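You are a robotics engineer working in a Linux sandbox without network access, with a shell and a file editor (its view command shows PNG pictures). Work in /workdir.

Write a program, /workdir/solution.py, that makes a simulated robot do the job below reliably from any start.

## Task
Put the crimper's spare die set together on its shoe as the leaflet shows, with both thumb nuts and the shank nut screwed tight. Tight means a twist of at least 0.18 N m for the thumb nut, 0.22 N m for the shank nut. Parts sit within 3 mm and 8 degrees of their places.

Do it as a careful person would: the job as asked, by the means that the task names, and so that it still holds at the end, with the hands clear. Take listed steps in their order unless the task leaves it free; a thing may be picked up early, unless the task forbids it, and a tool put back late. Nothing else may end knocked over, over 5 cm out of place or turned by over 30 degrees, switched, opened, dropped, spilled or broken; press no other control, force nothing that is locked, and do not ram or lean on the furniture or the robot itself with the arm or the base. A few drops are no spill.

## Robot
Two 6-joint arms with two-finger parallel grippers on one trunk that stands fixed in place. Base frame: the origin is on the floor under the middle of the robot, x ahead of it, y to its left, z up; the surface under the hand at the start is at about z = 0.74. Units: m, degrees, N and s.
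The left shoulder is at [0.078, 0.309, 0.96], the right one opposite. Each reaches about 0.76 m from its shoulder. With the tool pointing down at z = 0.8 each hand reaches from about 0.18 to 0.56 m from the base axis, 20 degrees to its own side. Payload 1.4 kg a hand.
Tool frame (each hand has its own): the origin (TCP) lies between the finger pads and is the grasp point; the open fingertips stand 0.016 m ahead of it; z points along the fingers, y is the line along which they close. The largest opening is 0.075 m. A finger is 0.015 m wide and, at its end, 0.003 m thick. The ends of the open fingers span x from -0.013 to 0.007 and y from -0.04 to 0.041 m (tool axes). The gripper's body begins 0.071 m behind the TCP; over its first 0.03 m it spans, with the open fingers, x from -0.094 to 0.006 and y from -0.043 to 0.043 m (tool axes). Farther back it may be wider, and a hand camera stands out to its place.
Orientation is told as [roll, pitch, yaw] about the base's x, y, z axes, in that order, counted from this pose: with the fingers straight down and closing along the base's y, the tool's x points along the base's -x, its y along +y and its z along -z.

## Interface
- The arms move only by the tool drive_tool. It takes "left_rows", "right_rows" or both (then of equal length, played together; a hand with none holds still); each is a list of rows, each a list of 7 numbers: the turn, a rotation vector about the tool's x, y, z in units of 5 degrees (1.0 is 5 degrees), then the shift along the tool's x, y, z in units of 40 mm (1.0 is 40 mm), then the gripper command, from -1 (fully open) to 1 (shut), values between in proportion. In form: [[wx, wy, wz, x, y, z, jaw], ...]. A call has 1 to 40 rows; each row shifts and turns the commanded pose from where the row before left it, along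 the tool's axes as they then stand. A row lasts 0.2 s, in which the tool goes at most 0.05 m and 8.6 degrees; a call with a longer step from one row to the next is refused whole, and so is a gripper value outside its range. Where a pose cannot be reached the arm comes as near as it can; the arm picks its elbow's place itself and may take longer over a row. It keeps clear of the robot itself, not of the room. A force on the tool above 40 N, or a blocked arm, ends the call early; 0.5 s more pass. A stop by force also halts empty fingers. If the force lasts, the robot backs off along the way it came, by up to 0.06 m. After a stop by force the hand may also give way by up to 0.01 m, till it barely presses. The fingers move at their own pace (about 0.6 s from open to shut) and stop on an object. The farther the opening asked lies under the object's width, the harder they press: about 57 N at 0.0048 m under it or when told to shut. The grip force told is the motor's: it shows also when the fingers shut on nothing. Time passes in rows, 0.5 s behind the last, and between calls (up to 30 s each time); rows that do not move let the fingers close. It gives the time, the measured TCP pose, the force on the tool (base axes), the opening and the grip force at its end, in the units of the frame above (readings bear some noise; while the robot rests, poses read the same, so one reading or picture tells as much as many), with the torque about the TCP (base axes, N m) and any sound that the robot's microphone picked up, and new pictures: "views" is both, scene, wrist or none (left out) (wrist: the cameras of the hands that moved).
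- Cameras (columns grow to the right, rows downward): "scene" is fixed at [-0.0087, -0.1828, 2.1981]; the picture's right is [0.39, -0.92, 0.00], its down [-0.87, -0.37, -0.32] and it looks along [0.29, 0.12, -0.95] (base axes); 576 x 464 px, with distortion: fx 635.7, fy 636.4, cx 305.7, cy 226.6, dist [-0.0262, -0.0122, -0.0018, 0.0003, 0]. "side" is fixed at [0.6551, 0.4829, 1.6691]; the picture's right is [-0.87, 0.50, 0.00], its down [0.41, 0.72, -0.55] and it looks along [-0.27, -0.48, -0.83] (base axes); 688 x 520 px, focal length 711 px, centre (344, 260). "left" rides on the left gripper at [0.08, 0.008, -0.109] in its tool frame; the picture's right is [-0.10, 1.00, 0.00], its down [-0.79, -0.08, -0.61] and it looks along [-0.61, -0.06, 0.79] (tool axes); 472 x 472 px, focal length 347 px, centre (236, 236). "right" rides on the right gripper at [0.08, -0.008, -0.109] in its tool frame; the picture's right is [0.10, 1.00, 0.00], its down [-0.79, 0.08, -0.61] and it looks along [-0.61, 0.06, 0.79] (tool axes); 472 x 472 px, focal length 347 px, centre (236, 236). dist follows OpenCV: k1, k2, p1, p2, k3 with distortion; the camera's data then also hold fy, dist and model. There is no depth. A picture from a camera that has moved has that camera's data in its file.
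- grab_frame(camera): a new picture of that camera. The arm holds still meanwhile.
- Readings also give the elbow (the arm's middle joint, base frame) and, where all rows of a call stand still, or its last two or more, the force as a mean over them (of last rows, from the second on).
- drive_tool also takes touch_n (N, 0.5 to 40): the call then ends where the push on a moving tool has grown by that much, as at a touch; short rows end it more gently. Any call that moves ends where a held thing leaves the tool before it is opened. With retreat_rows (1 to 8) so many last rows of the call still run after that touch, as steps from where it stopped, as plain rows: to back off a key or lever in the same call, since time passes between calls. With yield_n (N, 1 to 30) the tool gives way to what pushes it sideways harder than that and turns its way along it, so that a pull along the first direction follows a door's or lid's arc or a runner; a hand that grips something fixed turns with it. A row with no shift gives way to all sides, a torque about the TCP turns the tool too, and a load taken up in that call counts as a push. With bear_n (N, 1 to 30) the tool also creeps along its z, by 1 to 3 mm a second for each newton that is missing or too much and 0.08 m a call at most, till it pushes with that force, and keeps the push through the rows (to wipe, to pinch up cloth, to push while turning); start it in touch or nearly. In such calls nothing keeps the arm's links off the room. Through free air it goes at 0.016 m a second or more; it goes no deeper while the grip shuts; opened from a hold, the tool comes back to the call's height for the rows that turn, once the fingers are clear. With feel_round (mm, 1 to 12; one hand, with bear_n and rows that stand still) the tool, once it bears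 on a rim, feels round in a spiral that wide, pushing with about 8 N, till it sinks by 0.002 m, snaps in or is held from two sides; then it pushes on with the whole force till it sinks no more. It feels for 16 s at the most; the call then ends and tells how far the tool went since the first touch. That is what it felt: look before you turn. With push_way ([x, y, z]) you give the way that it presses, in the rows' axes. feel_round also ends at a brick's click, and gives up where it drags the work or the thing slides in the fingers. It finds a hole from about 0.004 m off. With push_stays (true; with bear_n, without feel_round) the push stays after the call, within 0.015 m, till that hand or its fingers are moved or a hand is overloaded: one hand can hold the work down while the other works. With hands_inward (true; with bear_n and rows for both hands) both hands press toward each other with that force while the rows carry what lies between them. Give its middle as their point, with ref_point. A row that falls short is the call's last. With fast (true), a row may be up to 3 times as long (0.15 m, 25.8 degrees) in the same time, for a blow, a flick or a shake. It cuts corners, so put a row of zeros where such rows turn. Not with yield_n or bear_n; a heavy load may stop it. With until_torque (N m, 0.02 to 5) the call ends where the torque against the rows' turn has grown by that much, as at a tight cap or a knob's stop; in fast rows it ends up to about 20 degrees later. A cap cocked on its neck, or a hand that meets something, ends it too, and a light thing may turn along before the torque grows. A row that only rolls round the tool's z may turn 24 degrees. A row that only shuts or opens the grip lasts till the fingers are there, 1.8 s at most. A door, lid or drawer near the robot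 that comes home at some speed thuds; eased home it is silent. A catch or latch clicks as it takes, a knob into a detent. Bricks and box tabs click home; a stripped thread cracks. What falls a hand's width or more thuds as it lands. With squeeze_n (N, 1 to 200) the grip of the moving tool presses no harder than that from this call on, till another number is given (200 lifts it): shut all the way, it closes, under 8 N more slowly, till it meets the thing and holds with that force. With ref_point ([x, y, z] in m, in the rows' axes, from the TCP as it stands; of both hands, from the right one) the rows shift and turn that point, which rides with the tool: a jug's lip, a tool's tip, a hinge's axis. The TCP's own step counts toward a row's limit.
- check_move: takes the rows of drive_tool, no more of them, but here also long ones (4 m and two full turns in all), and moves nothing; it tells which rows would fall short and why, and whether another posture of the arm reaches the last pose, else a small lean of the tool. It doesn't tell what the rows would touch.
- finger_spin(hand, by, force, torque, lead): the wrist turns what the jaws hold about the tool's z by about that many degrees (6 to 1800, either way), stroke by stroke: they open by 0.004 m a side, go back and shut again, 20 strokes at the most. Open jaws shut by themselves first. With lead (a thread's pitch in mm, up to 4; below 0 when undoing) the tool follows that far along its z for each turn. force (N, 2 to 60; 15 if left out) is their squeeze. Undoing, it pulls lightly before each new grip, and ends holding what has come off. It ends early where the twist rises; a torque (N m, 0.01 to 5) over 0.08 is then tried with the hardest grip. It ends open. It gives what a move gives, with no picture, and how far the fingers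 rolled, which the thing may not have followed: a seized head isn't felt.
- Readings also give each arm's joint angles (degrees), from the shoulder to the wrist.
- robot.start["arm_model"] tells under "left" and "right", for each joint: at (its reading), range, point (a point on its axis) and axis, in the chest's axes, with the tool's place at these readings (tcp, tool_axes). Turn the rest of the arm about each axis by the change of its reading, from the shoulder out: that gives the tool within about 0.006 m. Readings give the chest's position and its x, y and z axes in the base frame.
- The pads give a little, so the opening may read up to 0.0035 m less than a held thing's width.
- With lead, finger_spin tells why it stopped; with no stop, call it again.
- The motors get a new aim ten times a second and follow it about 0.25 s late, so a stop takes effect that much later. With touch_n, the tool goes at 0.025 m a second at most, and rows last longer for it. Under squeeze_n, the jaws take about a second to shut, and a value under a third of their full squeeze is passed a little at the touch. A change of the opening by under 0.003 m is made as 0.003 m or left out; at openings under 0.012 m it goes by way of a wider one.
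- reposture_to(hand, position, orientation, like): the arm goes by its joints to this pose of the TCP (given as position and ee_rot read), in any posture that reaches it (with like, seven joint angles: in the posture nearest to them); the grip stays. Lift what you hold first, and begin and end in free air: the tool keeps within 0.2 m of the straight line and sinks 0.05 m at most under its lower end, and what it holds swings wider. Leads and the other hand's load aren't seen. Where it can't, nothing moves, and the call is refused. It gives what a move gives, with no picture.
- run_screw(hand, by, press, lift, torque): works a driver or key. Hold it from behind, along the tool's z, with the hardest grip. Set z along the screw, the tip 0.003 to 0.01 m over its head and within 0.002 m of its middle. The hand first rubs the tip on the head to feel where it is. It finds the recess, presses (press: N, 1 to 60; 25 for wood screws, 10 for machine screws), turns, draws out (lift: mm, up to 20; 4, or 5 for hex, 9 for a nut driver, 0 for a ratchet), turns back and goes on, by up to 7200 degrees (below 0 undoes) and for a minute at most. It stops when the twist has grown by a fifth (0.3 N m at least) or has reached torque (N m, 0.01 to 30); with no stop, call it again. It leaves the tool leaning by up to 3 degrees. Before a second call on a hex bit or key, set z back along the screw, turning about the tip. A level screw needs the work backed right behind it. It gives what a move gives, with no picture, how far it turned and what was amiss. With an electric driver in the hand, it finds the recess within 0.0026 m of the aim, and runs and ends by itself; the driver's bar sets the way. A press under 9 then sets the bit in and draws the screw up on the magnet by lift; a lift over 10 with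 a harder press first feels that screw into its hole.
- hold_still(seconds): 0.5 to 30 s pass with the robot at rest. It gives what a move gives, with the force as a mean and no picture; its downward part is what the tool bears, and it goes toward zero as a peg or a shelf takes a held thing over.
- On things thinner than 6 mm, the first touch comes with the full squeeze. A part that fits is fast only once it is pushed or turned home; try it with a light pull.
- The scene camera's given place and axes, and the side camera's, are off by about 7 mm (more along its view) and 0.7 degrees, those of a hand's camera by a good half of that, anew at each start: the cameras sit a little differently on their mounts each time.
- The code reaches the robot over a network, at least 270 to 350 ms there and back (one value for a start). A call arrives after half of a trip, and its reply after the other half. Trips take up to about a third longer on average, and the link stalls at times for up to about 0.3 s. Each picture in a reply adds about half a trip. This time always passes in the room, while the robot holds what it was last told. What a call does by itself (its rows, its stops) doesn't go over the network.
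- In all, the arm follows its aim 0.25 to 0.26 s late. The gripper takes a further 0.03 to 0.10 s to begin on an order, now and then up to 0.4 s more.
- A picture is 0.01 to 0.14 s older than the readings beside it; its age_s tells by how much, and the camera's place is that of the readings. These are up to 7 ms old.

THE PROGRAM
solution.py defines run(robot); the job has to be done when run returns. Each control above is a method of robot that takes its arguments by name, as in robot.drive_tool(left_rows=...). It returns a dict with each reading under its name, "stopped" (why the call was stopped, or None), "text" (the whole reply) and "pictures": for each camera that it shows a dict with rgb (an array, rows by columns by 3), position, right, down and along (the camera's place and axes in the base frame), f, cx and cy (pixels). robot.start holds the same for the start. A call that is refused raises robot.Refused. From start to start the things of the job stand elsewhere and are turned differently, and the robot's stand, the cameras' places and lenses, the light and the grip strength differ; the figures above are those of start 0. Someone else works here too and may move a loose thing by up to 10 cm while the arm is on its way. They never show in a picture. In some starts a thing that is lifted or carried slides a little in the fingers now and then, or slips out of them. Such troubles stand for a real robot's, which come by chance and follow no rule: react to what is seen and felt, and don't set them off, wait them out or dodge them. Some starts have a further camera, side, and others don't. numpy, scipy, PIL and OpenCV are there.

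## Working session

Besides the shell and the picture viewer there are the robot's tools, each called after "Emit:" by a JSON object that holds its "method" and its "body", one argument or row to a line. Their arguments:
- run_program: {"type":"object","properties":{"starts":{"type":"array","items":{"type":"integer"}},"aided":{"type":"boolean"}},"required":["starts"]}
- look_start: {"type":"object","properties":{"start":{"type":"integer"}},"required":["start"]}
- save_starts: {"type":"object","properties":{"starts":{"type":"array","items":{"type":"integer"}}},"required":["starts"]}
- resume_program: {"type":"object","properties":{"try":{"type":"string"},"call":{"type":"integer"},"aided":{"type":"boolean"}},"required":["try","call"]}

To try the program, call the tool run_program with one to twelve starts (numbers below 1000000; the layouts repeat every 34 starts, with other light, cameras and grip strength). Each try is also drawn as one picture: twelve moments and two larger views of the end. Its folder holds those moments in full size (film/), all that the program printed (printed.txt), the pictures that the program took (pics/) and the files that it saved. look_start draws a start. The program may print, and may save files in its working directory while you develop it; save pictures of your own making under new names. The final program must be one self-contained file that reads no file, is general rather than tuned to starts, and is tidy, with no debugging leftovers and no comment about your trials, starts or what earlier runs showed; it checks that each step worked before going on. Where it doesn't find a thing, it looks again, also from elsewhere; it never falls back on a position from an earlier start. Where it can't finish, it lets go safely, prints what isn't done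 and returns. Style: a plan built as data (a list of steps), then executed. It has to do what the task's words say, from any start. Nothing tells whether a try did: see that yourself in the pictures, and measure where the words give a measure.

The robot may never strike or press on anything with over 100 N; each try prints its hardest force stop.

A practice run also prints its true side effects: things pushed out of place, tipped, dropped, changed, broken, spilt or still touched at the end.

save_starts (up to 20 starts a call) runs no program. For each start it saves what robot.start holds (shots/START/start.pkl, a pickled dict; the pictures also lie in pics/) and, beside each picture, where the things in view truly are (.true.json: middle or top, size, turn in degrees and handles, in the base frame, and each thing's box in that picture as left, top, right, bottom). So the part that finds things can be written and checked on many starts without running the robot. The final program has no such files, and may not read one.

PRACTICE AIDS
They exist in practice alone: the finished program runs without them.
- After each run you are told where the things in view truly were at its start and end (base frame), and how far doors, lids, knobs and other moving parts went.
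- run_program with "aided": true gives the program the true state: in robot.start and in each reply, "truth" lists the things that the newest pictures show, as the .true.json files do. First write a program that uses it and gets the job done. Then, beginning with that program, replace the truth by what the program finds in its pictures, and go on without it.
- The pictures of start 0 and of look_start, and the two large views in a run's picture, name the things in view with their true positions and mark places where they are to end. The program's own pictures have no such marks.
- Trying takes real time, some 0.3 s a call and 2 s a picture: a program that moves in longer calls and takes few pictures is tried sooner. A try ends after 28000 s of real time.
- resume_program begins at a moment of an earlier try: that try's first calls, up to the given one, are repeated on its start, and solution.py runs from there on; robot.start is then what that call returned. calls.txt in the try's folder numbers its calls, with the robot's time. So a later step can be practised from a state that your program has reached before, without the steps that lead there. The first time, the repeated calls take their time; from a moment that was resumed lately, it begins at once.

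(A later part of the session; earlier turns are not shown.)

```bash
cd /workdir && cat parts/25_kinds.py; cat dev/hooks.py dev/drops.py; cat tmp/lg.py tmp/fn.py
```

```text
# ------------------------------------------------------------------ kinds of things

@dataclass
class Pinch:
    """A place to take a part, in its frame (mm): the fingers meet at centre, along axis."""
    centre: tuple
    axis: np.ndarray
    width: float
    depths: tuple = (8, 4)
    cost: float = 0.0
    round: bool = True


@dataclass(eq=False)
class Grip:
    """The tool's pose in a part's frame."""
    T: np.ndarray
    pinch: Pinch
    cost: float


@dataclass(eq=False)
class Kind:
    """A kind of thing.  It may rest upright or turned by one of topples; the first usual of these are common.

    Between two grips a round part may be laid down as in its first topple.
    """
    name: str
    shape: Shape
    colours: tuple
    pinches: tuple = ()
    round: bool = False
    reversible: bool = False
    shiny: bool = False
    weight: float = 0.0
    topples: tuple = ()
    usual: int = 1

    @cached_property
    def middle(self):
        return (self.shape.corners.min(axis=0) + self.shape.corners.max(axis=0)) / 2

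    @cached_property
    def radius(self):
        return np.linalg.norm(self.shape.corners - self.middle, axis=1).max()

    @property
    def large(self):
        return self.radius > 0.06

    def grounded(self, R):
        """The pose in which the part, turned by R, touches a level surface with its middle over the origin."""
        T = pose(R) @ shifted(*-self.middle)
        return shifted(z=-apply(T, self.shape.corners)[:, 2].min()) @ T

    @cached_property
    def rests(self):
        """The poses in which the part lies on a level surface; upright first."""
        return [self.grounded(rotation(axis * angle * DEG)) for axis, angle in ((Y, 0), *self.topples)]

    @cached_property
    def leanings(self):
        """Poses in between the rests, in which the part may lean on something."""
        return [self.grounded(rotation(axis * angle * DEG) @ rest[:3, :3])
                for rest in self.rests for axis in ((Y,) if self.round else (X, Y)) for angle in (-22, 22)]

    @cached_property
    def grips(self):
        grips = []
        for pinch, angle, aside in itertools.product(self.pinches, range(0, 360, 5), (0, 4)):
            along = rotation(pinch.axis * angle * DEG) @ (X if pinch.axis[2] else -Z)
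            R = np.c_[np.cross(pinch.axis, along), pinch.axis, along]
            for rank, depth in enumerate(pinch.depths):
                T = pose(R, (pinch.centre - R @ (aside, 0, FINGERTIP - depth)) * MM)
                hand = apply(T, hand_at((pinch.width + 1.5) * MM))
                if not self.shape.contains(hand).any():
                    grips.append(Grip(T, pinch, pinch.cost + 0.5 * rank + 0.08 * aside))
        return grips

    def equivalents(self, T):
        """The poses in which the part looks just as it does at T."""
        if not self.round:
            poses = [T, T @ turned(Z, 180)]
        elif abs(T[2, 2]) > 0.95:
            poses = [T @ turned(Z, angle) for angle in range(0, 360, 15)]
        else:
            level = np.arctan2(T[2, 1], T[2, 0]) / DEG
            poses = [T @ turned(Z, level), T @ turned(Z, level + 180)]
        over = shifted(*2 * self.middle) @ turned(Y, 180)
        return poses + [U @ over for U in poses if self.reversible]

    def miss(self, T, upright):
        """How far the part at T is from an upright pose: aside and above in mm, and turned in degrees."""
        step = min((gap(U, upright) for U in self.equivalents(T)), key=lambda step: length(step[3:]))
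        return length(step[:2]) / MM, step[2] / MM, length(step[3:5] if self.round else step[3:]) / DEG


SHOE = Kind("shoe", SHAPES["shoe"], ("grey",))
LEAFLET = Kind("leaflet", SHAPES["leaflet"], ("grey", "wood"))
HOLDER = Kind("holder", SHAPES["holder"], ("wood",))
BOARD = Kind("board", SHAPES["board"], ("wood",))
REST = Kind("rest", SHAPES["rest"], ("wood",))
CARTON = Kind("carton", SHAPES["carton"], ("wood", "yellow", "grey"))
BLOCK = Kind("die block", SHAPES["die block"], ("grey",),
             (Pinch((0, 0, 16), X, 24, (6, 3), 0, False), Pinch((0, 0, 12), Y, 36, (6, 3), 0.3, False)),
             shiny=True, weight=1.8, topples=((X, 90), (Y, 180), (Y, 114)))
CLAMP = Kind("clamp", SHAPES["clamp"], ("grey",),
             (Pinch((0, 0, 7), Y, 28, (3.5, 2), 0, False), Pinch((0, 0, 7), X, 36, (3.5, 2), 0, False),
              Pinch((11, 0, 7), Y, 28, (2.5,), 1.2, False), Pinch((0, 7, 7), X, 36, (2.5,), 1.2, False)),
             reversible=True, weight=0.75, topples=((X, 90), (Y, 90)))
THUMB_NUT = Kind("thumb nut", SHAPES["thumb nut"], ("yellow", "wood", "grey"),
                 (Pinch((0, 0, 10), Y, 24.6, (4, 2)), Pinch((0, 0, 7), Y, 24.6, (2.5,), 5.0)),
                 round=True, weight=0.4, topples=((Y, 90), (Y, 180)))
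PIN = Kind("stop pin", SHAPES["stop pin"], ("red",), (Pinch((0, 0, 21), Y, 14, (5, 3)), Pinch((0, 0, 17), Y, 14, (3,), 5.0)),
           round=True, weight=0.1, topples=((Y, 90), (Y, 77), (Y, 180)), usual=3)
PILLAR = Kind("pillar", SHAPES["pillar"], ("grey",), (Pinch((0, 0, 78), Y, 16, (10, 4)),),
              round=True, reversible=True, shiny=True, weight=1.4, topples=((Y, 90),))
SPRING = Kind("spring", SHAPES["spring"], ("yellow",), (Pinch((0, 0, 33), Y, 26, (10, 6)),),
              round=True, reversible=True, weight=0.4, topples=((Y, 90),))
PLATE = Kind("punch plate", SHAPES["punch plate"], ("blue",),
             (Pinch((0, 0, 8), Y, 40, (4.5, 3), 0, False), Pinch((0, 0, 3), Y, 40, (2.5,), 3.0, False),
              Pinch((0, 16, 6), Z, 12, (3,), 4.0, False),
              *(Pinch((0, 0, 18), rotation(Z * angle * DEG) @ X, 20.4, (2.3,), 4.0) for angle in range(-60, 61, 20))),
             weight=3.0, topples=tuple((X, angle) for angle in (20, -20, 90, -90, 145, -145, 180)), usual=3)
PUNCH = Kind("punch", SHAPES["punch"], ("grey",), (Pinch((0, 0, 42), Y, 16, (4, 2)), Pinch((0, 0, 30), Y, 9.8, (2.5,), 5.0)),
             round=True, shiny=True, weight=0.3, topples=((Y, 82), (Y, 180)))
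SHANK_NUT = Kind("shank nut", SHAPES["shank nut"], ("grey",),
                 (Pinch((0, 0, 14), Y, 34, (8, 4)), Pinch((0, 0, 36), Y, 15.8, (7, 4), 0.3),
                  Pinch((0, 0, 21.5), Z, 43, (8, 4), 2.0, False)),
                 round=True, weight=0.9, topples=((Y, 91), (Y, 114), (Y, 180)), usual=3)
FIXTURES = (SHOE, LEAFLET, HOLDER, BOARD, REST, CARTON)
PARTS = (PLATE, SPRING, SPRING, PILLAR, PILLAR, SHANK_NUT, BLOCK, CLAMP, CLAMP, THUMB_NUT, THUMB_NUT, PIN, PUNCH)
# ---- development hooks (never part of the final program)
import sys, pickle, time, traceback
sys.path.insert(0, '/workdir/src')
import show
np.set_printoptions(linewidth=220, suppress=True, precision=2)
LOG = open('dev.txt', 'w', buffering=1)
_print = print
def print(*a, **k):
    _print('\n[%d]' % Spy.me.n, *a, file=LOG)
    if not str(a[0]).startswith('done'): _print('[%d]' % Spy.me.n, *a, **k)
class Spy:
    def __init__(s, robot):
        Spy.me = s; s.truth = None; s._r = robot; s.start = robot.start; s.Refused = robot.Refused; s.n = 0; s.t = 0; s.log = open('log.pkl', 'wb'); pickle.dump(('start', {}, {k: v for k, v in robot.start.items() if k != 'pictures'}), s.log)
    def __getattr__(s, name):
        f = getattr(s._r, name)
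        def call(**kw):
            r = f(**kw); s.n += 1; s.truth = r.get('truth', getattr(s, 'truth', None)) if name == 'grab_frame' else getattr(s, 'truth', None); s.t = r.get('t', s.t)
            pickle.dump((name, kw, {k: v for k, v in r.items() if k != 'pictures'}), s.log); s.log.flush()
            odd = {k: v for k, v in r.items() if k not in ('t', 'text', 'pictures', 'truth', 'taken', 'stopped') and not k.endswith(('_position', '_ee_rot', '_contact_force', '_wrist_torque', '_width', '_grip_force', 'joint angles', '_elbow', 'mean force', 'z of')) and not k.startswith(('chest', 'stop'))}
            if r.get('stopped') or odd: _print('\n   !! call', s.n, name, (r.get('stopped') or '')[:90], odd, file=LOG)
            return r
        return call
SNAPS = []
def snapshot(world, picture, camera, side):
    back = invert(camera.pose); n = world.robot.n
    items = [(t.shape, back @ t.pose, (0, 255, 0) if t.match else (255, 0, 255) if t.known else (255, 0, 0), world.in_front_of(t.shape, back @ t.pose, camera, t)) for t in world.things if t.seen]
    im = show.draw(picture, items, 2, flip=side != 'scene', text='%d %s' % (n, side))
    cv2.imwrite('ov_%04d.jpg' % n, im[..., ::-1], [1, 80])
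    snap = dict(n=n, side=side, camera=camera.pose, mount=camera.T, width=next((a.width for a in world.arms if a.side == side), 0), things=[(t.kind.name, t.known, t.pose, t.match.support if t.match else None) for t in world.things], seated=[bool(t.seat) for t in world.things], held=[t.parent not in (None, world.shoe) for t in world.things], seen=[t.seen for t in world.things], joints=[(a.joints.terms.copy(), a.joints.reading.copy()) for a in world.arms])
    with open('snaps.pkl', 'ab') as f: pickle.dump(snap, f)
_look = World.look
def look_and_draw(self, arm):
    before = [t.known for t in self.things]
    picture = _look(self, arm); snapshot(self, picture, arm.camera, arm.side)
    for t, k in zip(self.things, before):
        if k and not t.known: dev('\n[%d] FORGOT' % self.robot.n, t.kind.name)
    return picture
World.look = look_and_draw
_discover = Finder.discover
def discover_and_draw(self, kinds, support):
    before = [t.known for t in self.world.things]; _discover(self, kinds, support)
    if before != [t.known for t in self.world.things]:
        snapshot(self.world, self.picture, self.camera, next((a.side for a in self.world.arms if a.camera is self.camera), 'scene'))
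Finder.discover = discover_and_draw
U6 = np.repeat([MM, DEG], 3)
def dev(tag, *a):
    _print(tag, *[('%.1f' % x if isinstance(x, float) else np.round(x, 1) if isinstance(x, np.ndarray) else x) for x in a], end='; ', file=LOG)
def dev_find(finder, find, thing, trust):
    T = finder.camera.pose @ find.match.T
    if find.trust > trust - 0.07: _print('\n[%d] %s %s %.2f/%.2f at %s tilt %.0f' % (Spy.me.n, 'FOUND' if thing and find.trust > trust else 'weak ' if thing else 'extra', find.kind.name, find.trust, find.match.support, np.round(apply(T, find.kind.middle), 3).tolist(), np.degrees(np.arccos(np.clip(T[2, 2], -1, 1)))), end=' ', file=LOG)
def dev_plan(w, part, hold, direct):
    arm = hold.arm
    if arm.held: dev('\n[%d] place' % Spy.me.n, 'direct' if direct else 'via', 'cost', float(hold.cost), 'drop', hold.drop, 'width', arm.width / MM, 'slid', gap(part.T, w.nominal) / U6)
    else:
        tool = part.pose @ hold.turn @ hold.grip.T; w.nominal = invert(hold.grip.T)
        dev('\n[%d] t=%d PICK' % (Spy.me.n, Spy.me.t), part.kind.name, arm.side, 'direct' if direct else 'via', 'tilt %.0f' % (np.arctan2(-tool[2, 0], -tool[2, 2]) / DEG), 'cost', float(hold.cost), 'opening', hold.opening / MM)
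_run = run
PROFILE = False
cv2.setNumThreads(1)
def run(robot):
    import cProfile; t = time.process_time(); pr = cProfile.Profile() if PROFILE else None
    if pr: pr.enable()
    _run(Spy(robot)); _print('cpu %.0f' % (time.process_time() - t))
    if pr: pr.dump_stats('prof')

_discover_at = Finder.discover_at
def discover_at_and_draw(self, kind, T):
    before = [t.known for t in self.world.things]; _discover_at(self, kind, T)
    if before != [t.known for t in self.world.things]:
        dev('(at)'); snapshot(self.world, self.picture, self.camera, next((a.side for a in self.world.arms if a.camera is self.camera), 'scene'))
Finder.discover_at = discover_at_and_draw
# ---- injected slips, no screwing
import os
LUCK = np.random.default_rng(int(os.getcwd().split('start')[-1]) if 'start' in os.getcwd() else 0)
FUSE, DROPPED = [None], {}
_grasp = Worker.grasp
def grasp(self, arm, part, pinch):
    _grasp(self, arm, part, pinch)
    FUSE[0] = int(LUCK.integers(4, 36)) if LUCK.random() < (0.12 if DROPPED.get(part) else 0.5) else None
Worker.grasp = grasp
_attempt = Arm.attempt
def attempt(self, rows, **options):
    if not self.held or FUSE[0] is None or any(row[6] < 0.99 for row in rows): return _attempt(self, rows, **options)
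    if FUSE[0] >= len(rows) or FUSE[0] > 36:
        FUSE[0] -= len(rows); return _attempt(self, rows, **options)
    k, FUSE[0] = FUSE[0], None; DROPPED[self.held] = True
    wide = float(1 - 2 * min(self.width + 0.008, 0.075) / 0.075)
    rows = rows[:k] + [row[:6] + [wide] for row in (rows[k:] + [[0.0] * 7] * 2)[:2]] + [[0.0] * 6 + [wide], [0.0] * 6 + [1.0], [0.0] * 7]
    rows[-1][6] = 1.0
    _attempt(self, rows)
    for arm in self.pair: arm.note(self.reply); arm._start_afresh()
    self.make_sure()
    dev('\n[%d] t=%d DROP' % (Spy.me.n, Spy.me.t), self.held.kind.name, str(np.round(self.held.middle, 3)), 'width', self.width / MM)
    return 'the held thing was let fall'
Arm.attempt = attempt
Screwer.__init__ = Screwer.tighten = lambda *a: None
_sits = Fitter.sits
Fitter.sits = lambda self, part, seat, above: _sits(self, part, seat, max(above, seat.sunk + 2) if part.kind in (THUMB_NUT, SHANK_NUT) else above)
import sys,re,glob
d=glob.glob('/workdir/runs/%s_start%s'%tuple(sys.argv[1].split('_')))[0]
t=open(d+'/dev.txt').read(); t=re.sub(r"\n   !! call \d+ \w+  \{'stops so far[^}]*\}\n",'',t); t=re.sub(r'\n+','\n',t); t=re.sub(r'\[ +','[',t); t=re.sub(r' +',' ',t)
t=re.sub(r'; the commanded pose[ a-z]*','',t).replace('(the readings are from after the stop)','')
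t=re.sub(r"\n !! call (\d+) drive_tool stopped in row (\d+) \(\w+ hand\): the torque grew[^\n]*\n",r' T\2 ',t)
t=re.sub(r'; ([wu]) -?[\d.]+ (-?\d+)\.\d',r' \1\2',t)
a,b=(int(sys.argv[2]),int(sys.argv[3])) if len(sys.argv)>3 else (0,10**9); w=int(sys.argv[4]) if len(sys.argv)>4 else 400; n=0
skip=sys.argv[5] if len(sys.argv)>5 else None
for l in t.split('\n'):
    m=re.match(r'\[(\d+)\]| !! call (\d+)',l)
    if m: n=int(m.group(1) or m.group(2))
    if a<=n<=b and not (skip and re.match(skip,l)): print(l[:w])
"""finder on the pictures of a run: effort kind run:calls ... (the kind's loose things are forgotten first) -> tmp/m.png"""
import os; os.environ['OMP_NUM_THREADS']=os.environ['OPENBLAS_NUM_THREADS']='1'
import sys; sys.path.insert(0,'/workdir/src')
from harness import *
cv2.setNumThreads(1)
from multiprocessing import Pool
effort=int(sys.argv[1]); 
def job(a):
    name,run,n=a; S=runs.load(run); s=S[max(k for k in S if k<=n and S[k]['side']!='scene')]; p=runs.picture(s); w=world(int(run.split('_')[1]),s); f=Finder(w,p,w.scene,effort); log=[]
    for t,seated in zip(w.things,s['seated']):
        t.seat=seated or None
        if t.kind.name==name and not seated and t.known and (name!='spring'): t.known=False
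    def note(fi,find,thing,trust):
        T=fi.camera.pose@find.match.T
        if find.trust>.3: log.append('%s%s %.2f/%.2f %s t%.0f'%('*' if thing else '',find.kind.name,find.trust,find.match.support,np.round(apply(T,find.kind.middle),3),np.degrees(np.arccos(T[2,2]))))
    core.dev_find=note; before=[t.known for t in w.things]
    t=time.time(); f.discover_large(); f.discover(PARTS,.55); back=invert(w.scene.pose)
    im=show.draw(p,[(t.shape,back@t.pose,(0,255,0),[]) for t,b in zip(w.things,before) if t.known and not b],1,flip=True,text='%s %d'%(run,s['n']))
    return '%s %d %.0fs '%(run,s['n'],time.time()-t)+'; '.join(log), cv2.resize(im,(390,390),interpolation=cv2.INTER_AREA)
if __name__=='__main__':
    jobs=[]
    for a in sys.argv[2:]:
        if ':' not in a: name=a
        else: jobs+=[(name,a.split(':')[0],int(n)) for n in a.split(':')[1].split(',')]
    with Pool(2) as P: R=P.map(job,jobs,1)
    for r in R: print(r[0])
    ims=[r[1] for r in R]; ims+=[ims[0]*0]*(-len(ims)%4)
    cv2.imwrite('/workdir/tmp/m.png',np.vstack([np.hstack(ims[i:i+4]) for i in range(0,len(ims),4)])[...,::-1])
```

```bash
cd /workdir && python tmp/lg.py 047_371 0 100000 330 | tail -n 75
```

```text
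[5] FOUND punch plate 0.76/0.76 at [0.517, -0.379, 0.757] tilt 6 
[5] FOUND rest 0.71/0.71 at [0.556, -0.255, 0.747] tilt 0 
[18] FOUND die block 0.73/0.73 at [0.355, -0.353, 0.751] tilt 0 
[20] FOUND thumb nut 0.83/0.83 at [0.668, -0.216, 0.747] tilt 0 
[22] FOUND shank nut 0.65/0.65 at [0.325, -0.083, 0.758] tilt 92 
[22] FOUND thumb nut 0.75/0.75 at [0.374, -0.194, 0.75] tilt 5 
[24] FOUND clamp 0.78/0.78 at [0.291, -0.153, 0.745] tilt 0 
[26] FOUND clamp 0.74/0.74 at [0.576, 0.02, 0.745] tilt 0 
[28] FOUND spring 0.70/0.70 at [0.341, 0.103, 0.762] tilt 0 
[28] FOUND stop pin 0.70/0.70 at [0.355, 0.037, 0.754] tilt 0 
[31] FOUND pillar 0.69/0.69 at [0.543, 0.287, 0.795] tilt 0 (at); 
[31] FOUND pillar 0.63/0.63 at [0.541, 0.376, 0.794] tilt 0 (at); 
[33] FOUND spring 0.76/0.76 at [0.297, 0.323, 0.761] tilt 1 sits 443.2 -18.1 15.3; 
[170] t=805 PICK die block right via tilt -0 cost 0.1 opening 42.0; 
[182] place via cost 0.2 drop 0 width 23.8 slid [-1.5 0.2 0.2 -0.4 -0.6 -0.3]; 
[184] t=837 DROP die block [0.31 -0.01 0.78] width 0.0; 
[184] die block in its pocket: the right arm stopped: the held thing was let fall
[189] FOUND die block 0.73/0.73 at [0.315, -0.018, 0.749] tilt 0 (at); sits 191.9 -20.3 89.0; 
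[191] t=868 PICK die block left direct tilt 10 cost 0.4 opening 42.0; 
[205] place direct cost 1.1 drop 0 width 23.8 slid [-2.1 0. -0.3 -0.2 -0.8 -0.1]; over [-0.5 -0.3 6.7 0.4 0.2 -0.1]; in 0 -0.9; sits 0.3 -0.3 0.5; 
[217] done: die block in its pocket
sits 119.5 -24.3 58.6; 
[220] t=920 PICK clamp left direct tilt 30 cost 2.3 opening 46.0; 
[236] place direct cost 2.2 drop 0 width 27.2 slid [1.2 -0. -1. -0.2 1.4 -0.2]; over [-0.7 0.1 20.4 0.5 0.2 -0.2]; in 0 17.8; 
[249] t=967 DROP clamp [0.49 0.1 0.78] width 15.0; 
[249] clamp on the left stud: the left arm stopped: the held thing was let fall
[261] extra die block 0.50/0.60 at [0.484, 0.099, 0.787] tilt 112 
[261] extra die block 0.51/0.63 at [0.478, 0.099, 0.796] tilt 102 
[270] weak clamp 0.51/0.78 at [0.497, 0.106, 0.776] tilt 89 
[287] FOUND clamp 0.54/0.78 at [0.496, 0.105, 0.777] tilt 89 sits 7.3 12.8 89.4; 
[291] FOUND clamp 0.78/0.78 at [0.495, 0.105, 0.777] tilt 90 (at); sits 6.6 13.5 89.8; 
SHOVE clamp left [495.4 104.8 777.5] by [-82.7 -30.1 0. ] cost 2.8; 
[326] weak clamp 0.52/0.74 at [0.487, 0.109, 0.776] tilt 90 
[339] FOUND clamp 0.62/0.80 at [0.486, 0.11, 0.778] tilt 90 sits 6.2 13.6 105.7; 
[342] t=1756 PICK clamp left via tilt 5 cost 0.4 opening 54.0; 
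[354] place via cost 0.1 drop 0 width 35.7 slid [-0.4 -0.1 -0.2 -0.3 -1. 0.1]; over [-1.5 -0.3 3.4 -0. -0.1 0.2]; in 0 -0.1; sits 208.9 -10.0 105.3; 
[368] t=1830 PICK clamp right via tilt -35 cost 1.9 opening 54.0; 
[380] place via cost 0.0 drop 0 width 35.3 slid [0.5 0.1 0.7 -0.3 0.8 0.4]; over [0.7 -0.1 0.6 -3.5 2.5 0.2]; 
[390] FORGOT clamp; 
[393] FOUND clamp 0.78/0.78 at [0.304, -0.017, 0.745] tilt 0 sits 216.7 -24.1 45.4; 
[395] t=1910 PICK clamp left direct tilt -0 cost 1.2 opening 46.0; 
[410] place direct cost 2.2 drop 8 width 27.4 slid [2. -0.1 0.2 0.3 0.6 -0.3]; over [-0.4 0.3 21.2 0.5 -0.2 -0.3]; in 0 17.1; in 0 17.0; in 2 17.1; in 3.5 17.3; over [-1.1 0.9 18.5 -1.9 -0.7 0.2]; in 0 9.1; in 0 3.4; sits 0.5 -1.2 0.6; 
[437] done: clamp on the left stud
sits 276.4 -24.8 82.6; 
[440] t=1989 PICK clamp left direct tilt 15 cost 2.8 opening 46.0; 
[453] place direct cost 1.4 drop 8 width 27.0 slid [0.9 -0.1 -0.5 -0.1 0.7 -0.1]; over [0.1 0. 18.3 0.2 -0.4 -0.2]; in 0 17.7; in 2 8.1; sits 0.5 -0.5 0.8; 
[468] done: clamp on the right stud
sits 317.9 -26.1 0.4; 
[471] t=2050 PICK thumb nut left direct tilt 30 cost 1.9 opening 42.6; 
 !! call 484 drive_tool stopped in row 5 (left hand): the held thing left the tool{}
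[484] thumb nut tight on the left stud: the left arm stopped: stopped in row 5 (left hand): the held thing left the tool
[491] FOUND thumb nut 0.91/0.91 at [0.375, -0.192, 0.748] tilt 0 (at); sits 312.0 -33.1 0.4; 
[495] FOUND thumb nut 0.92/0.92 at [0.375, -0.192, 0.747] tilt 0 (at); sits 311.9 -33.6 0.4; 
[497] thumb nut tight on the left stud: the thumb nut can be neither taken nor pushed
sits 311.9 -33.8 0.4; 
[503] FOUND thumb nut 0.93/0.93 at [0.375, -0.191, 0.747] tilt 0 (at); sits 311.5 -34.2 0.3; 
[505] thumb nut tight on the left stud: the thumb nut can be neither taken nor pushed
sits 311.5 -34.5 0.3; 
[511] FOUND thumb nut 0.93/0.93 at [0.376, -0.191, 0.746] tilt 0 (at); sits 311.4 -34.8 0.3; 
[513] thumb nut tight on the left stud: the thumb nut can be neither taken nor pushed
sits 311.4 -35.0 0.3; 
[519] FOUND thumb nut 0.94/0.94 at [0.376, -0.191, 0.746] tilt 0 (at); sits 311.1 -35.2 0.3; 
[521] thumb nut tight on the left stud: the thumb nut can be neither taken nor pushed
sits 311.1 -35.3 0.3; 
[527] FOUND thumb nut 0.94/0.94 at [0.376, -0.191, 0.746] tilt 0 (at); sits 311.2 -35.4 0.3; 
[529] thumb nut tight on the left stud: the thumb nut can be neither taken nor pushed
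sits 311.1 -35.5 0.3; 
[535] FOUND thumb nut 0.93/0.93 at [0.376, -0.191, 0.745] tilt 0 (at); sits 311.0 -35.5 0.3; 
[537] thumb nut tight on the left stud: the thumb nut can be neither taken nor pushed
sits 311.0 -35.5 0.3; 
[543] FOUND thumb nut 0.95/0.95 at [0.376, -0.191, 0.746] tilt 0 (at); sits 311.1 -35.5 0.3; 
[545] thumb nut tight on the left stud: the thumb nut can be neither taken nor pushed
sits 311.1 -35.5 0.4; 
[549] Stopped, because the thumb nut can be neither taken nor pushed. Not done: thumb nut tight on the left stud; thumb nut tight on the right stud; stop pin in the front hole; pillar in the left hole; pillar in the right hole; spring over the left pillar; spring over the right pillar; punch plate on the pillars; punch through t
```

```bash
cd /workdir && cat parts/70_planner.py
```

```text
# ------------------------------------------------------------------ planning

@dataclass(eq=False)
class Seat:
    """A place for a part: at T in the frame of a thing.

    The part is clear of everything entry mm above it and counts as in below sunk mm.  It may be let go
    at the heights in drops, and has to be centred to within play mm.
    """
    on: Thing
    T: np.ndarray
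    entry: float = 0.0
    sunk: float = np.inf
    drops: tuple = (0,)
    play: float = 2.0

    @property
    def pose(self):
        return self.on.pose @ self.T


@dataclass
class Hold:
    """One way for an arm to have a part in its fingers at one place; turn is one of the part's symmetries."""
    cost: float
    arm: Arm
    grip: Grip
    turn: np.ndarray
    opening: float
    drop: float


class Planner:
    """Finds the cheapest series of picks and placings that takes a part to its seat."""

    CRAMPED = {2: 2.5, 3: 1.2, 5: 0.4, 8: 0.1}
    REGRIP, HOPELESS = 3.0, 5.0
    SPOTS = ((0.34, 0.0), (0.36, -0.22), (0.36, 0.22))

    def __init__(self, world, part, without=(), more=()):
        self.world, self.part, self.kind = world, part, part.kind
        self.terrain = world.terrain([part, *without], more)

    @staticmethod
    def strain(arm, q):
        """What it costs to work near the end of a joint's range or with a straight elbow."""
        reading = arm.joints.reading_for(q)
        slack = np.minimum(reading - JOINT_LOW, JOINT_HIGH - reading) / DEG
        return (np.maximum(0, 1 - slack / (12, 12, 34, 10, 12, 15)) ** 2).sum() * 8

    def grazes(self, T, grip, hand):
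        """Whether a hand on its way to a grip would touch the part itself, which lies at T."""
        far = (invert(T) @ backed(T @ grip.T, 5000))[:3, 3]
        return self.kind.shape.hides(far, apply(grip.T, hand), MM).any()

    def holds(self, T, gaps, rise, drops=(0,), care=1.0, grips=None, arms=None):
        """For each arm and grip, the best way to hold the part at T and to rise from there."""
        tries = {}
        for part, grip in itertools.product(self.kind.equivalents(T), grips or self.kind.grips):
            tool = part @ grip.T
            tilt = np.arctan2(-tool[2, 0], -tool[2, 2]) / DEG
            if -45 < tilt < 72 and abs(tool[2, 1]) < 0.8:
                for arm in arms or self.world.arms:
                    q = arm.solve(tool, 3)
                    if q is not None and (doubt := self.world.misgiving(arm, tool)) < self.HOPELESS:
                        cost = care * ((tilt - 5) / 40) ** 2 + self.strain(arm, q) + 0.1 * q[5] ** 2 + grip.cost / 2
                        tries.setdefault((arm, grip), []).append((cost + doubt, part))
        holds = {}
        for (arm, grip), entries in tries.items():
            best = None
            for (cost, part), drop in itertools.product(sorted(entries, key=lambda entry: entry[0]), drops):
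                cost += 0.1 * drop
                risen = None if best and cost >= best.cost else arm.solve(raised(part @ grip.T, rise), 3)
                if risen is None:
                    continue
                cost += 0.25 * self.strain(arm, risen)
                q = arm.solve(raised(part @ grip.T, drop))
                for spare in gaps if q is not None else ():
                    opening = (grip.pinch.width + 2 * spare) * MM
                    room = self.terrain.room(arm, q, hand_at(opening))
                    total = cost + self.CRAMPED.get(room, 0) + 0.2 * (gaps[0] - spare)
                    if room and (not best or total < best.cost) and (grips or not self.grazes(part, grip, hand_at(opening))):
                        best = Hold(total, arm, grip, invert(T) @ part, opening, drop)
            if best:
                holds[arm, grip] = best
        return holds

    def picks(self, moved=np.eye(4)):
        return self.holds(moved @ self.part.pose, (9, 5.5, 3.5), 45)

    def placings(self, seat, **choice):
        return self.holds(seat.pose, (8, 5, 3), seat.entry + 30, seat.drops, 2 if seat.entry else 1, **choice)

    def free_seats(self, rests=()):
        """Poses in which the part could be laid down on free table, in one of rests or else as it lies best."""
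        shoe = self.world.shoe.pose
        x, y = np.mgrid[-0.4:0.4:0.01, -0.17:0.05:0.01]
        points = apply(shoe, np.c_[x.ravel(), y.ravel(), np.zeros(x.size)])
        crowding = sum(self.terrain.height(points + offset * reach, 32) > TABLE + MM
                       for offset in BALL[BALL[:, 2] == 0] for reach in (0.005, 0.04, 0.07))
        for spot, rest in itertools.product(self.SPOTS, rests or self.kind.rests[:2 if self.kind.round else 1]):
            places = points[np.argsort(np.linalg.norm(points[:, :2] - spot, axis=1) + 0.02 * crowding)[:150]]
            for yaw in range(0, 360 if abs(rest[2, 2]) < 0.95 else 1 if self.kind.round else 180, 30):
                skin = apply(turned(Z, yaw) @ rest, self.kind.shape.points)
                free = (place for place in places if self.terrain.height(skin + place, 12).max() < TABLE + MM)
                for place in itertools.islice(free, 1):
                    yield Seat(self.world.shoe, invert(shoe) @ shifted(*place) @ turned(Z, yaw) @ rest)

    def placing(self, arm, seat):
        """The seat and the hold for the part as it now sits in the fingers.

        If seat cannot be reached, that is free table, where the part comes down askew if there is no other way.
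        """
        grips = [Grip(invert(self.part.T), arm.pinch, 0.0)]
        askew = [self.kind.grounded(tool_axes(-75, tilt) @ self.part.T[:3, :3]) for tilt in (10, 35)]
        for seats in ([seat] if seat else [], self.free_seats(), self.free_seats(askew)):
            options = [(each, hold) for each in seats for hold in self.placings(each, grips=grips, arms=[arm]).values()]
            if options:
                return min(options, key=lambda option: option[1].cost)
        raise Trouble(f"no place to put the {self.kind.name} down")

    def stops(self, picks, away):
        """The holds at free seats, away from the part; if no pick suits any, also with the part lying as it does now."""
        stops = {}
        for rests in ((), [self.kind.grounded(self.part.pose[:3, :3])]):
            if not any(key in places for key in picks for places in stops.values()):
                stops |= {seat: self.placings(seat) for seat in self.free_seats(rests)
                          if length(gap(seat.pose, self.part.pose)[:2]) >= away}
        return stops

    def tumbles(self):
        """Free seats in which the part is turned as far toward upright as one grip allows, to settle as it will."""
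        R = self.kind.equivalents(self.part.pose)[0][:3, :3]
        for axis, angle in itertools.product((Y,) if self.kind.round else (X, Y), (-80, -60, -40, 40, 60, 80)):
            U = R @ rotation(axis * angle * DEG)
            if U[2, 2] > R[2, 2] + 0.4:
                yield from self.free_seats([self.kind.grounded(U)])

    def first_transfer(self, goal):
        """The first pick of the best series to goal (to some other free place without one), and where it leads."""
        picks, last = self.picks(), self.placings(goal) if goal else {}
        queue, order = [], itertools.count()

        def extend(cost, picks, seat, places, first):
            keys = [key for key in picks if key in places]
            if keys:
                key = min(keys, key=lambda key: picks[key].cost + places[key].cost)
                heapq.heappush(queue, (cost + picks[key].cost + places[key].cost, next(order), seat,
                                       first or (picks[key], seat)))

        extend(0.0, picks, goal, last, None)
        if queue and queue[0][0] < min(hold.cost for hold in picks.values()) + self.REGRIP + 1:
            return queue[0][3]
        hopeful = picks and (last or not goal)
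        stops = self.stops(picks, 0.0 if goal else 0.08) if hopeful else {}
        for seat, places in stops.items():
            extend(self.REGRIP, picks, seat, places, None)
        while queue:
            cost, _, seat, first = heapq.heappop(queue)
            if seat is goal or not goal:
                return first
            if seat in stops:
                regrips = stops.pop(seat)
                extend(cost, regrips, goal, last, first)
                for other, places in stops.items():
                    extend(cost + self.REGRIP, regrips, other, places, first)
        for seat in self.tumbles() if hopeful else ():
            extend(-15 * seat.pose[2, 2], picks, seat, self.placings(seat), None)
        if not queue:
            raise Blocked(f"no way to take the {self.kind.name} to its place")
        return queue[0][3]


class Shover(Planner):
    """Plans to push a part that no grip suits to where it has more room and is nearer to an arm."""

    SHUT_HAND, SHUT_TIP = hand_at(0.0), np.array([(x, y, FINGERTIP) for x in (-7, 7) for y in (-3, 3)]) * MM

    def __init__(self, world, part):
        super().__init__(world, part)
        self.points, self.crowded = apply(part.pose, part.shape.points), world.terrain()

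    def slides(self):
        """The shifts that the part is free to make, each with what it costs; undoing the last push costs extra."""
        for angle, far in itertools.product(range(0, 360, 20), (0.012, 0.025, 0.05, 0.08)):
            shift = rotation(Z * angle * DEG) @ X * far
            swept, end = np.vstack([self.points + shift * share for share in (0.6, 0.8, 1)]), self.points + shift
            if (self.terrain.height(swept, 2) < swept[:, 2] + 4 * MM).all():
                near = sum(self.terrain.height(end, margin).max() > end[:, 2].min() + 4 * MM for margin in Terrain.MARGINS)
                out = min(length((end.mean(axis=0) - base)[:2]) for base in ARM_BASE.values())
                awkward = 80 * max(out - 0.48, 0.28 - end[:, 0].min(), 0)
                yield near + awkward + 6 * (shift @ self.part.pushed < 0) - 30 * far + CHANCE.random(), shift

    def pushes(self, shift):
        """Holds with the shut fingers behind the part's middle or about its rear end, each with its push."""
        way = shift / length(shift)
        rear, aside = (self.points @ way).min(), np.cross(Z, way) * 5 * MM
        end = self.points[self.points @ way < rear + 6 * MM].mean(axis=0)
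        for extra, aim in ((0, self.points.mean(axis=0)), (1, end), (2, end + aside), (2, end - aside)):
            aim = np.r_[(aim + way * (rear - aim @ way))[:2], self.points[:, 2].min() + 4.5 * MM]
            for arm, turn, tilt, roll, back in itertools.product(self.world.arms, (-40, 0, 40), (5, 25, 37, 50),
                                                                 (0, -90, 90), (0.008, 0.013, 0.02)):
                R = tool_axes(arm.bearing(aim) + turn, tilt) @ rotation(Z * roll * DEG)
                tip = self.SHUT_TIP @ R.T
                touch = pose(R, aim - np.r_[tip[:, :2].mean(axis=0), tip[:, 2].min()])
                tools = [shifted(*step) @ touch for step in np.linspace(-way * back, shift - way * 5 * MM, 6)]
                qs = [arm.solve(tool, 3) for tool in (*tools, raised(tools[0], 45))]
                room = all(q is not None for q in qs) and self.crowded.room(arm, qs[0], self.SHUT_HAND)
                if room and all(self.terrain.room(arm, q, self.SHUT_HAND) for q in qs[1:]):
                    cost = extra + self.CRAMPED.get(room, 0) + tilt / 40 + self.strain(arm, qs[0])
                    grip = Grip(invert(self.part.pose) @ tools[0], None, 0.0)
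                    yield Hold(cost, arm, grip, np.eye(4), 0.0, 0), gap(tools[-1], tools[0])[:3]

    def best(self):
        options = []
        for cost, shift in sorted(self.slides(), key=lambda slide: slide[0]):
            pushes = list(self.pushes(shift)) if all(cost < option[0] for option in options) else []
            if pushes and not self.picks(shifted(*shift)):
                cost += 5
            options += [(cost + hold.cost, hold, push) for hold, push in pushes]
        if not options:
            raise Blocked(f"the {self.kind.name} can be neither taken nor pushed")
        return min(options, key=lambda option: option[0])[1:]


class Turner(Planner):
    """Plans to turn the plate over: lifted by one end it pivots in the fingers, and is laid down the other way."""

    BY_ITS_END = replace(PLATE, pinches=(Pinch((83, 0, 6), Y, 40, (4, 2), 0, False),))
    SPAN, LIFT = 0.168, 70 * DEG

    def swing(self, T):
        """A hold on the plate at T, and the joint angles that lead straight up and over its other end; or None."""
        grips = [grip for grip in self.BY_ITS_END.grips if abs(grip.T[2, 2]) > 0.9]
        for hold in sorted(self.holds(T, (9, 5.5), 45, grips=grips).values(), key=lambda hold: hold.cost):
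            U, path = T @ hold.turn, []
            end, way = apply(U, np.array(hold.grip.pinch.centre) * MM), -U[:3, 0] * (1, 1, 0)
            level = pose(rotation(np.cross(U[:3, 1], U[:3, 1] * (1, 1, 0)))) @ shifted(*-end) @ U @ hold.grip.T
            for angle in np.linspace(15, 178, 18) * DEG:
                place = end + way * self.SPAN * max(0, np.cos(self.LIFT) - np.cos(angle))
                path.append(hold.arm.solve(shifted(*place[:2], TABLE + 8 * MM + self.SPAN * np.sin(angle)) @ level, 3))
            landing = apply(U, PLATE.shape.points) + way * self.SPAN * np.cos(self.LIFT)
            if (self.terrain.height(landing, 12).max() < TABLE + 9 * MM
                    and all(q is not None and self.terrain.room(hold.arm, q, hand_at(hold.opening)) > 3 for q in path)):
                return hold, path
        return None

    def roomy_seat(self):
        """The free seat at which the plate, still upside down, is most easily swung over; or None."""
        swings = {seat: self.swing(seat.pose) for seat in self.free_seats(PLATE.rests[-1:]) if self.placings(seat)}
        return min(filter(swings.get, swings), key=lambda seat: swings[seat][0].cost - 20 * seat.pose[0, 3], default=None)


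def in_the_way(world, part, goal, staying):
    """A loose part, not one of staying, that has to be moved before part can get to goal."""
    ends = [part.middle, goal.pose[:3, 3]] if goal else [part.middle]
    others = sorted((other for other in world.loose() if other not in staying),
                    key=lambda other: min(length(other.middle - end) for end in ends))
    for count, other in enumerate(others, 1):
        with suppress(Blocked):
            Planner(world, part, without=others[:count]).first_transfer(goal)
            return other
    return None


def walled_in(world, part, ghosts):
    """Whether a part would be much harder to pick up with the ghosts of other parts in their places."""
    def cost(more):
        return min((hold.cost for hold in Planner(world, part, world.loose(), more).picks().values()), default=99)

    later = cost(ghosts)
    return later > 3 and later > cost(()) + 2
```

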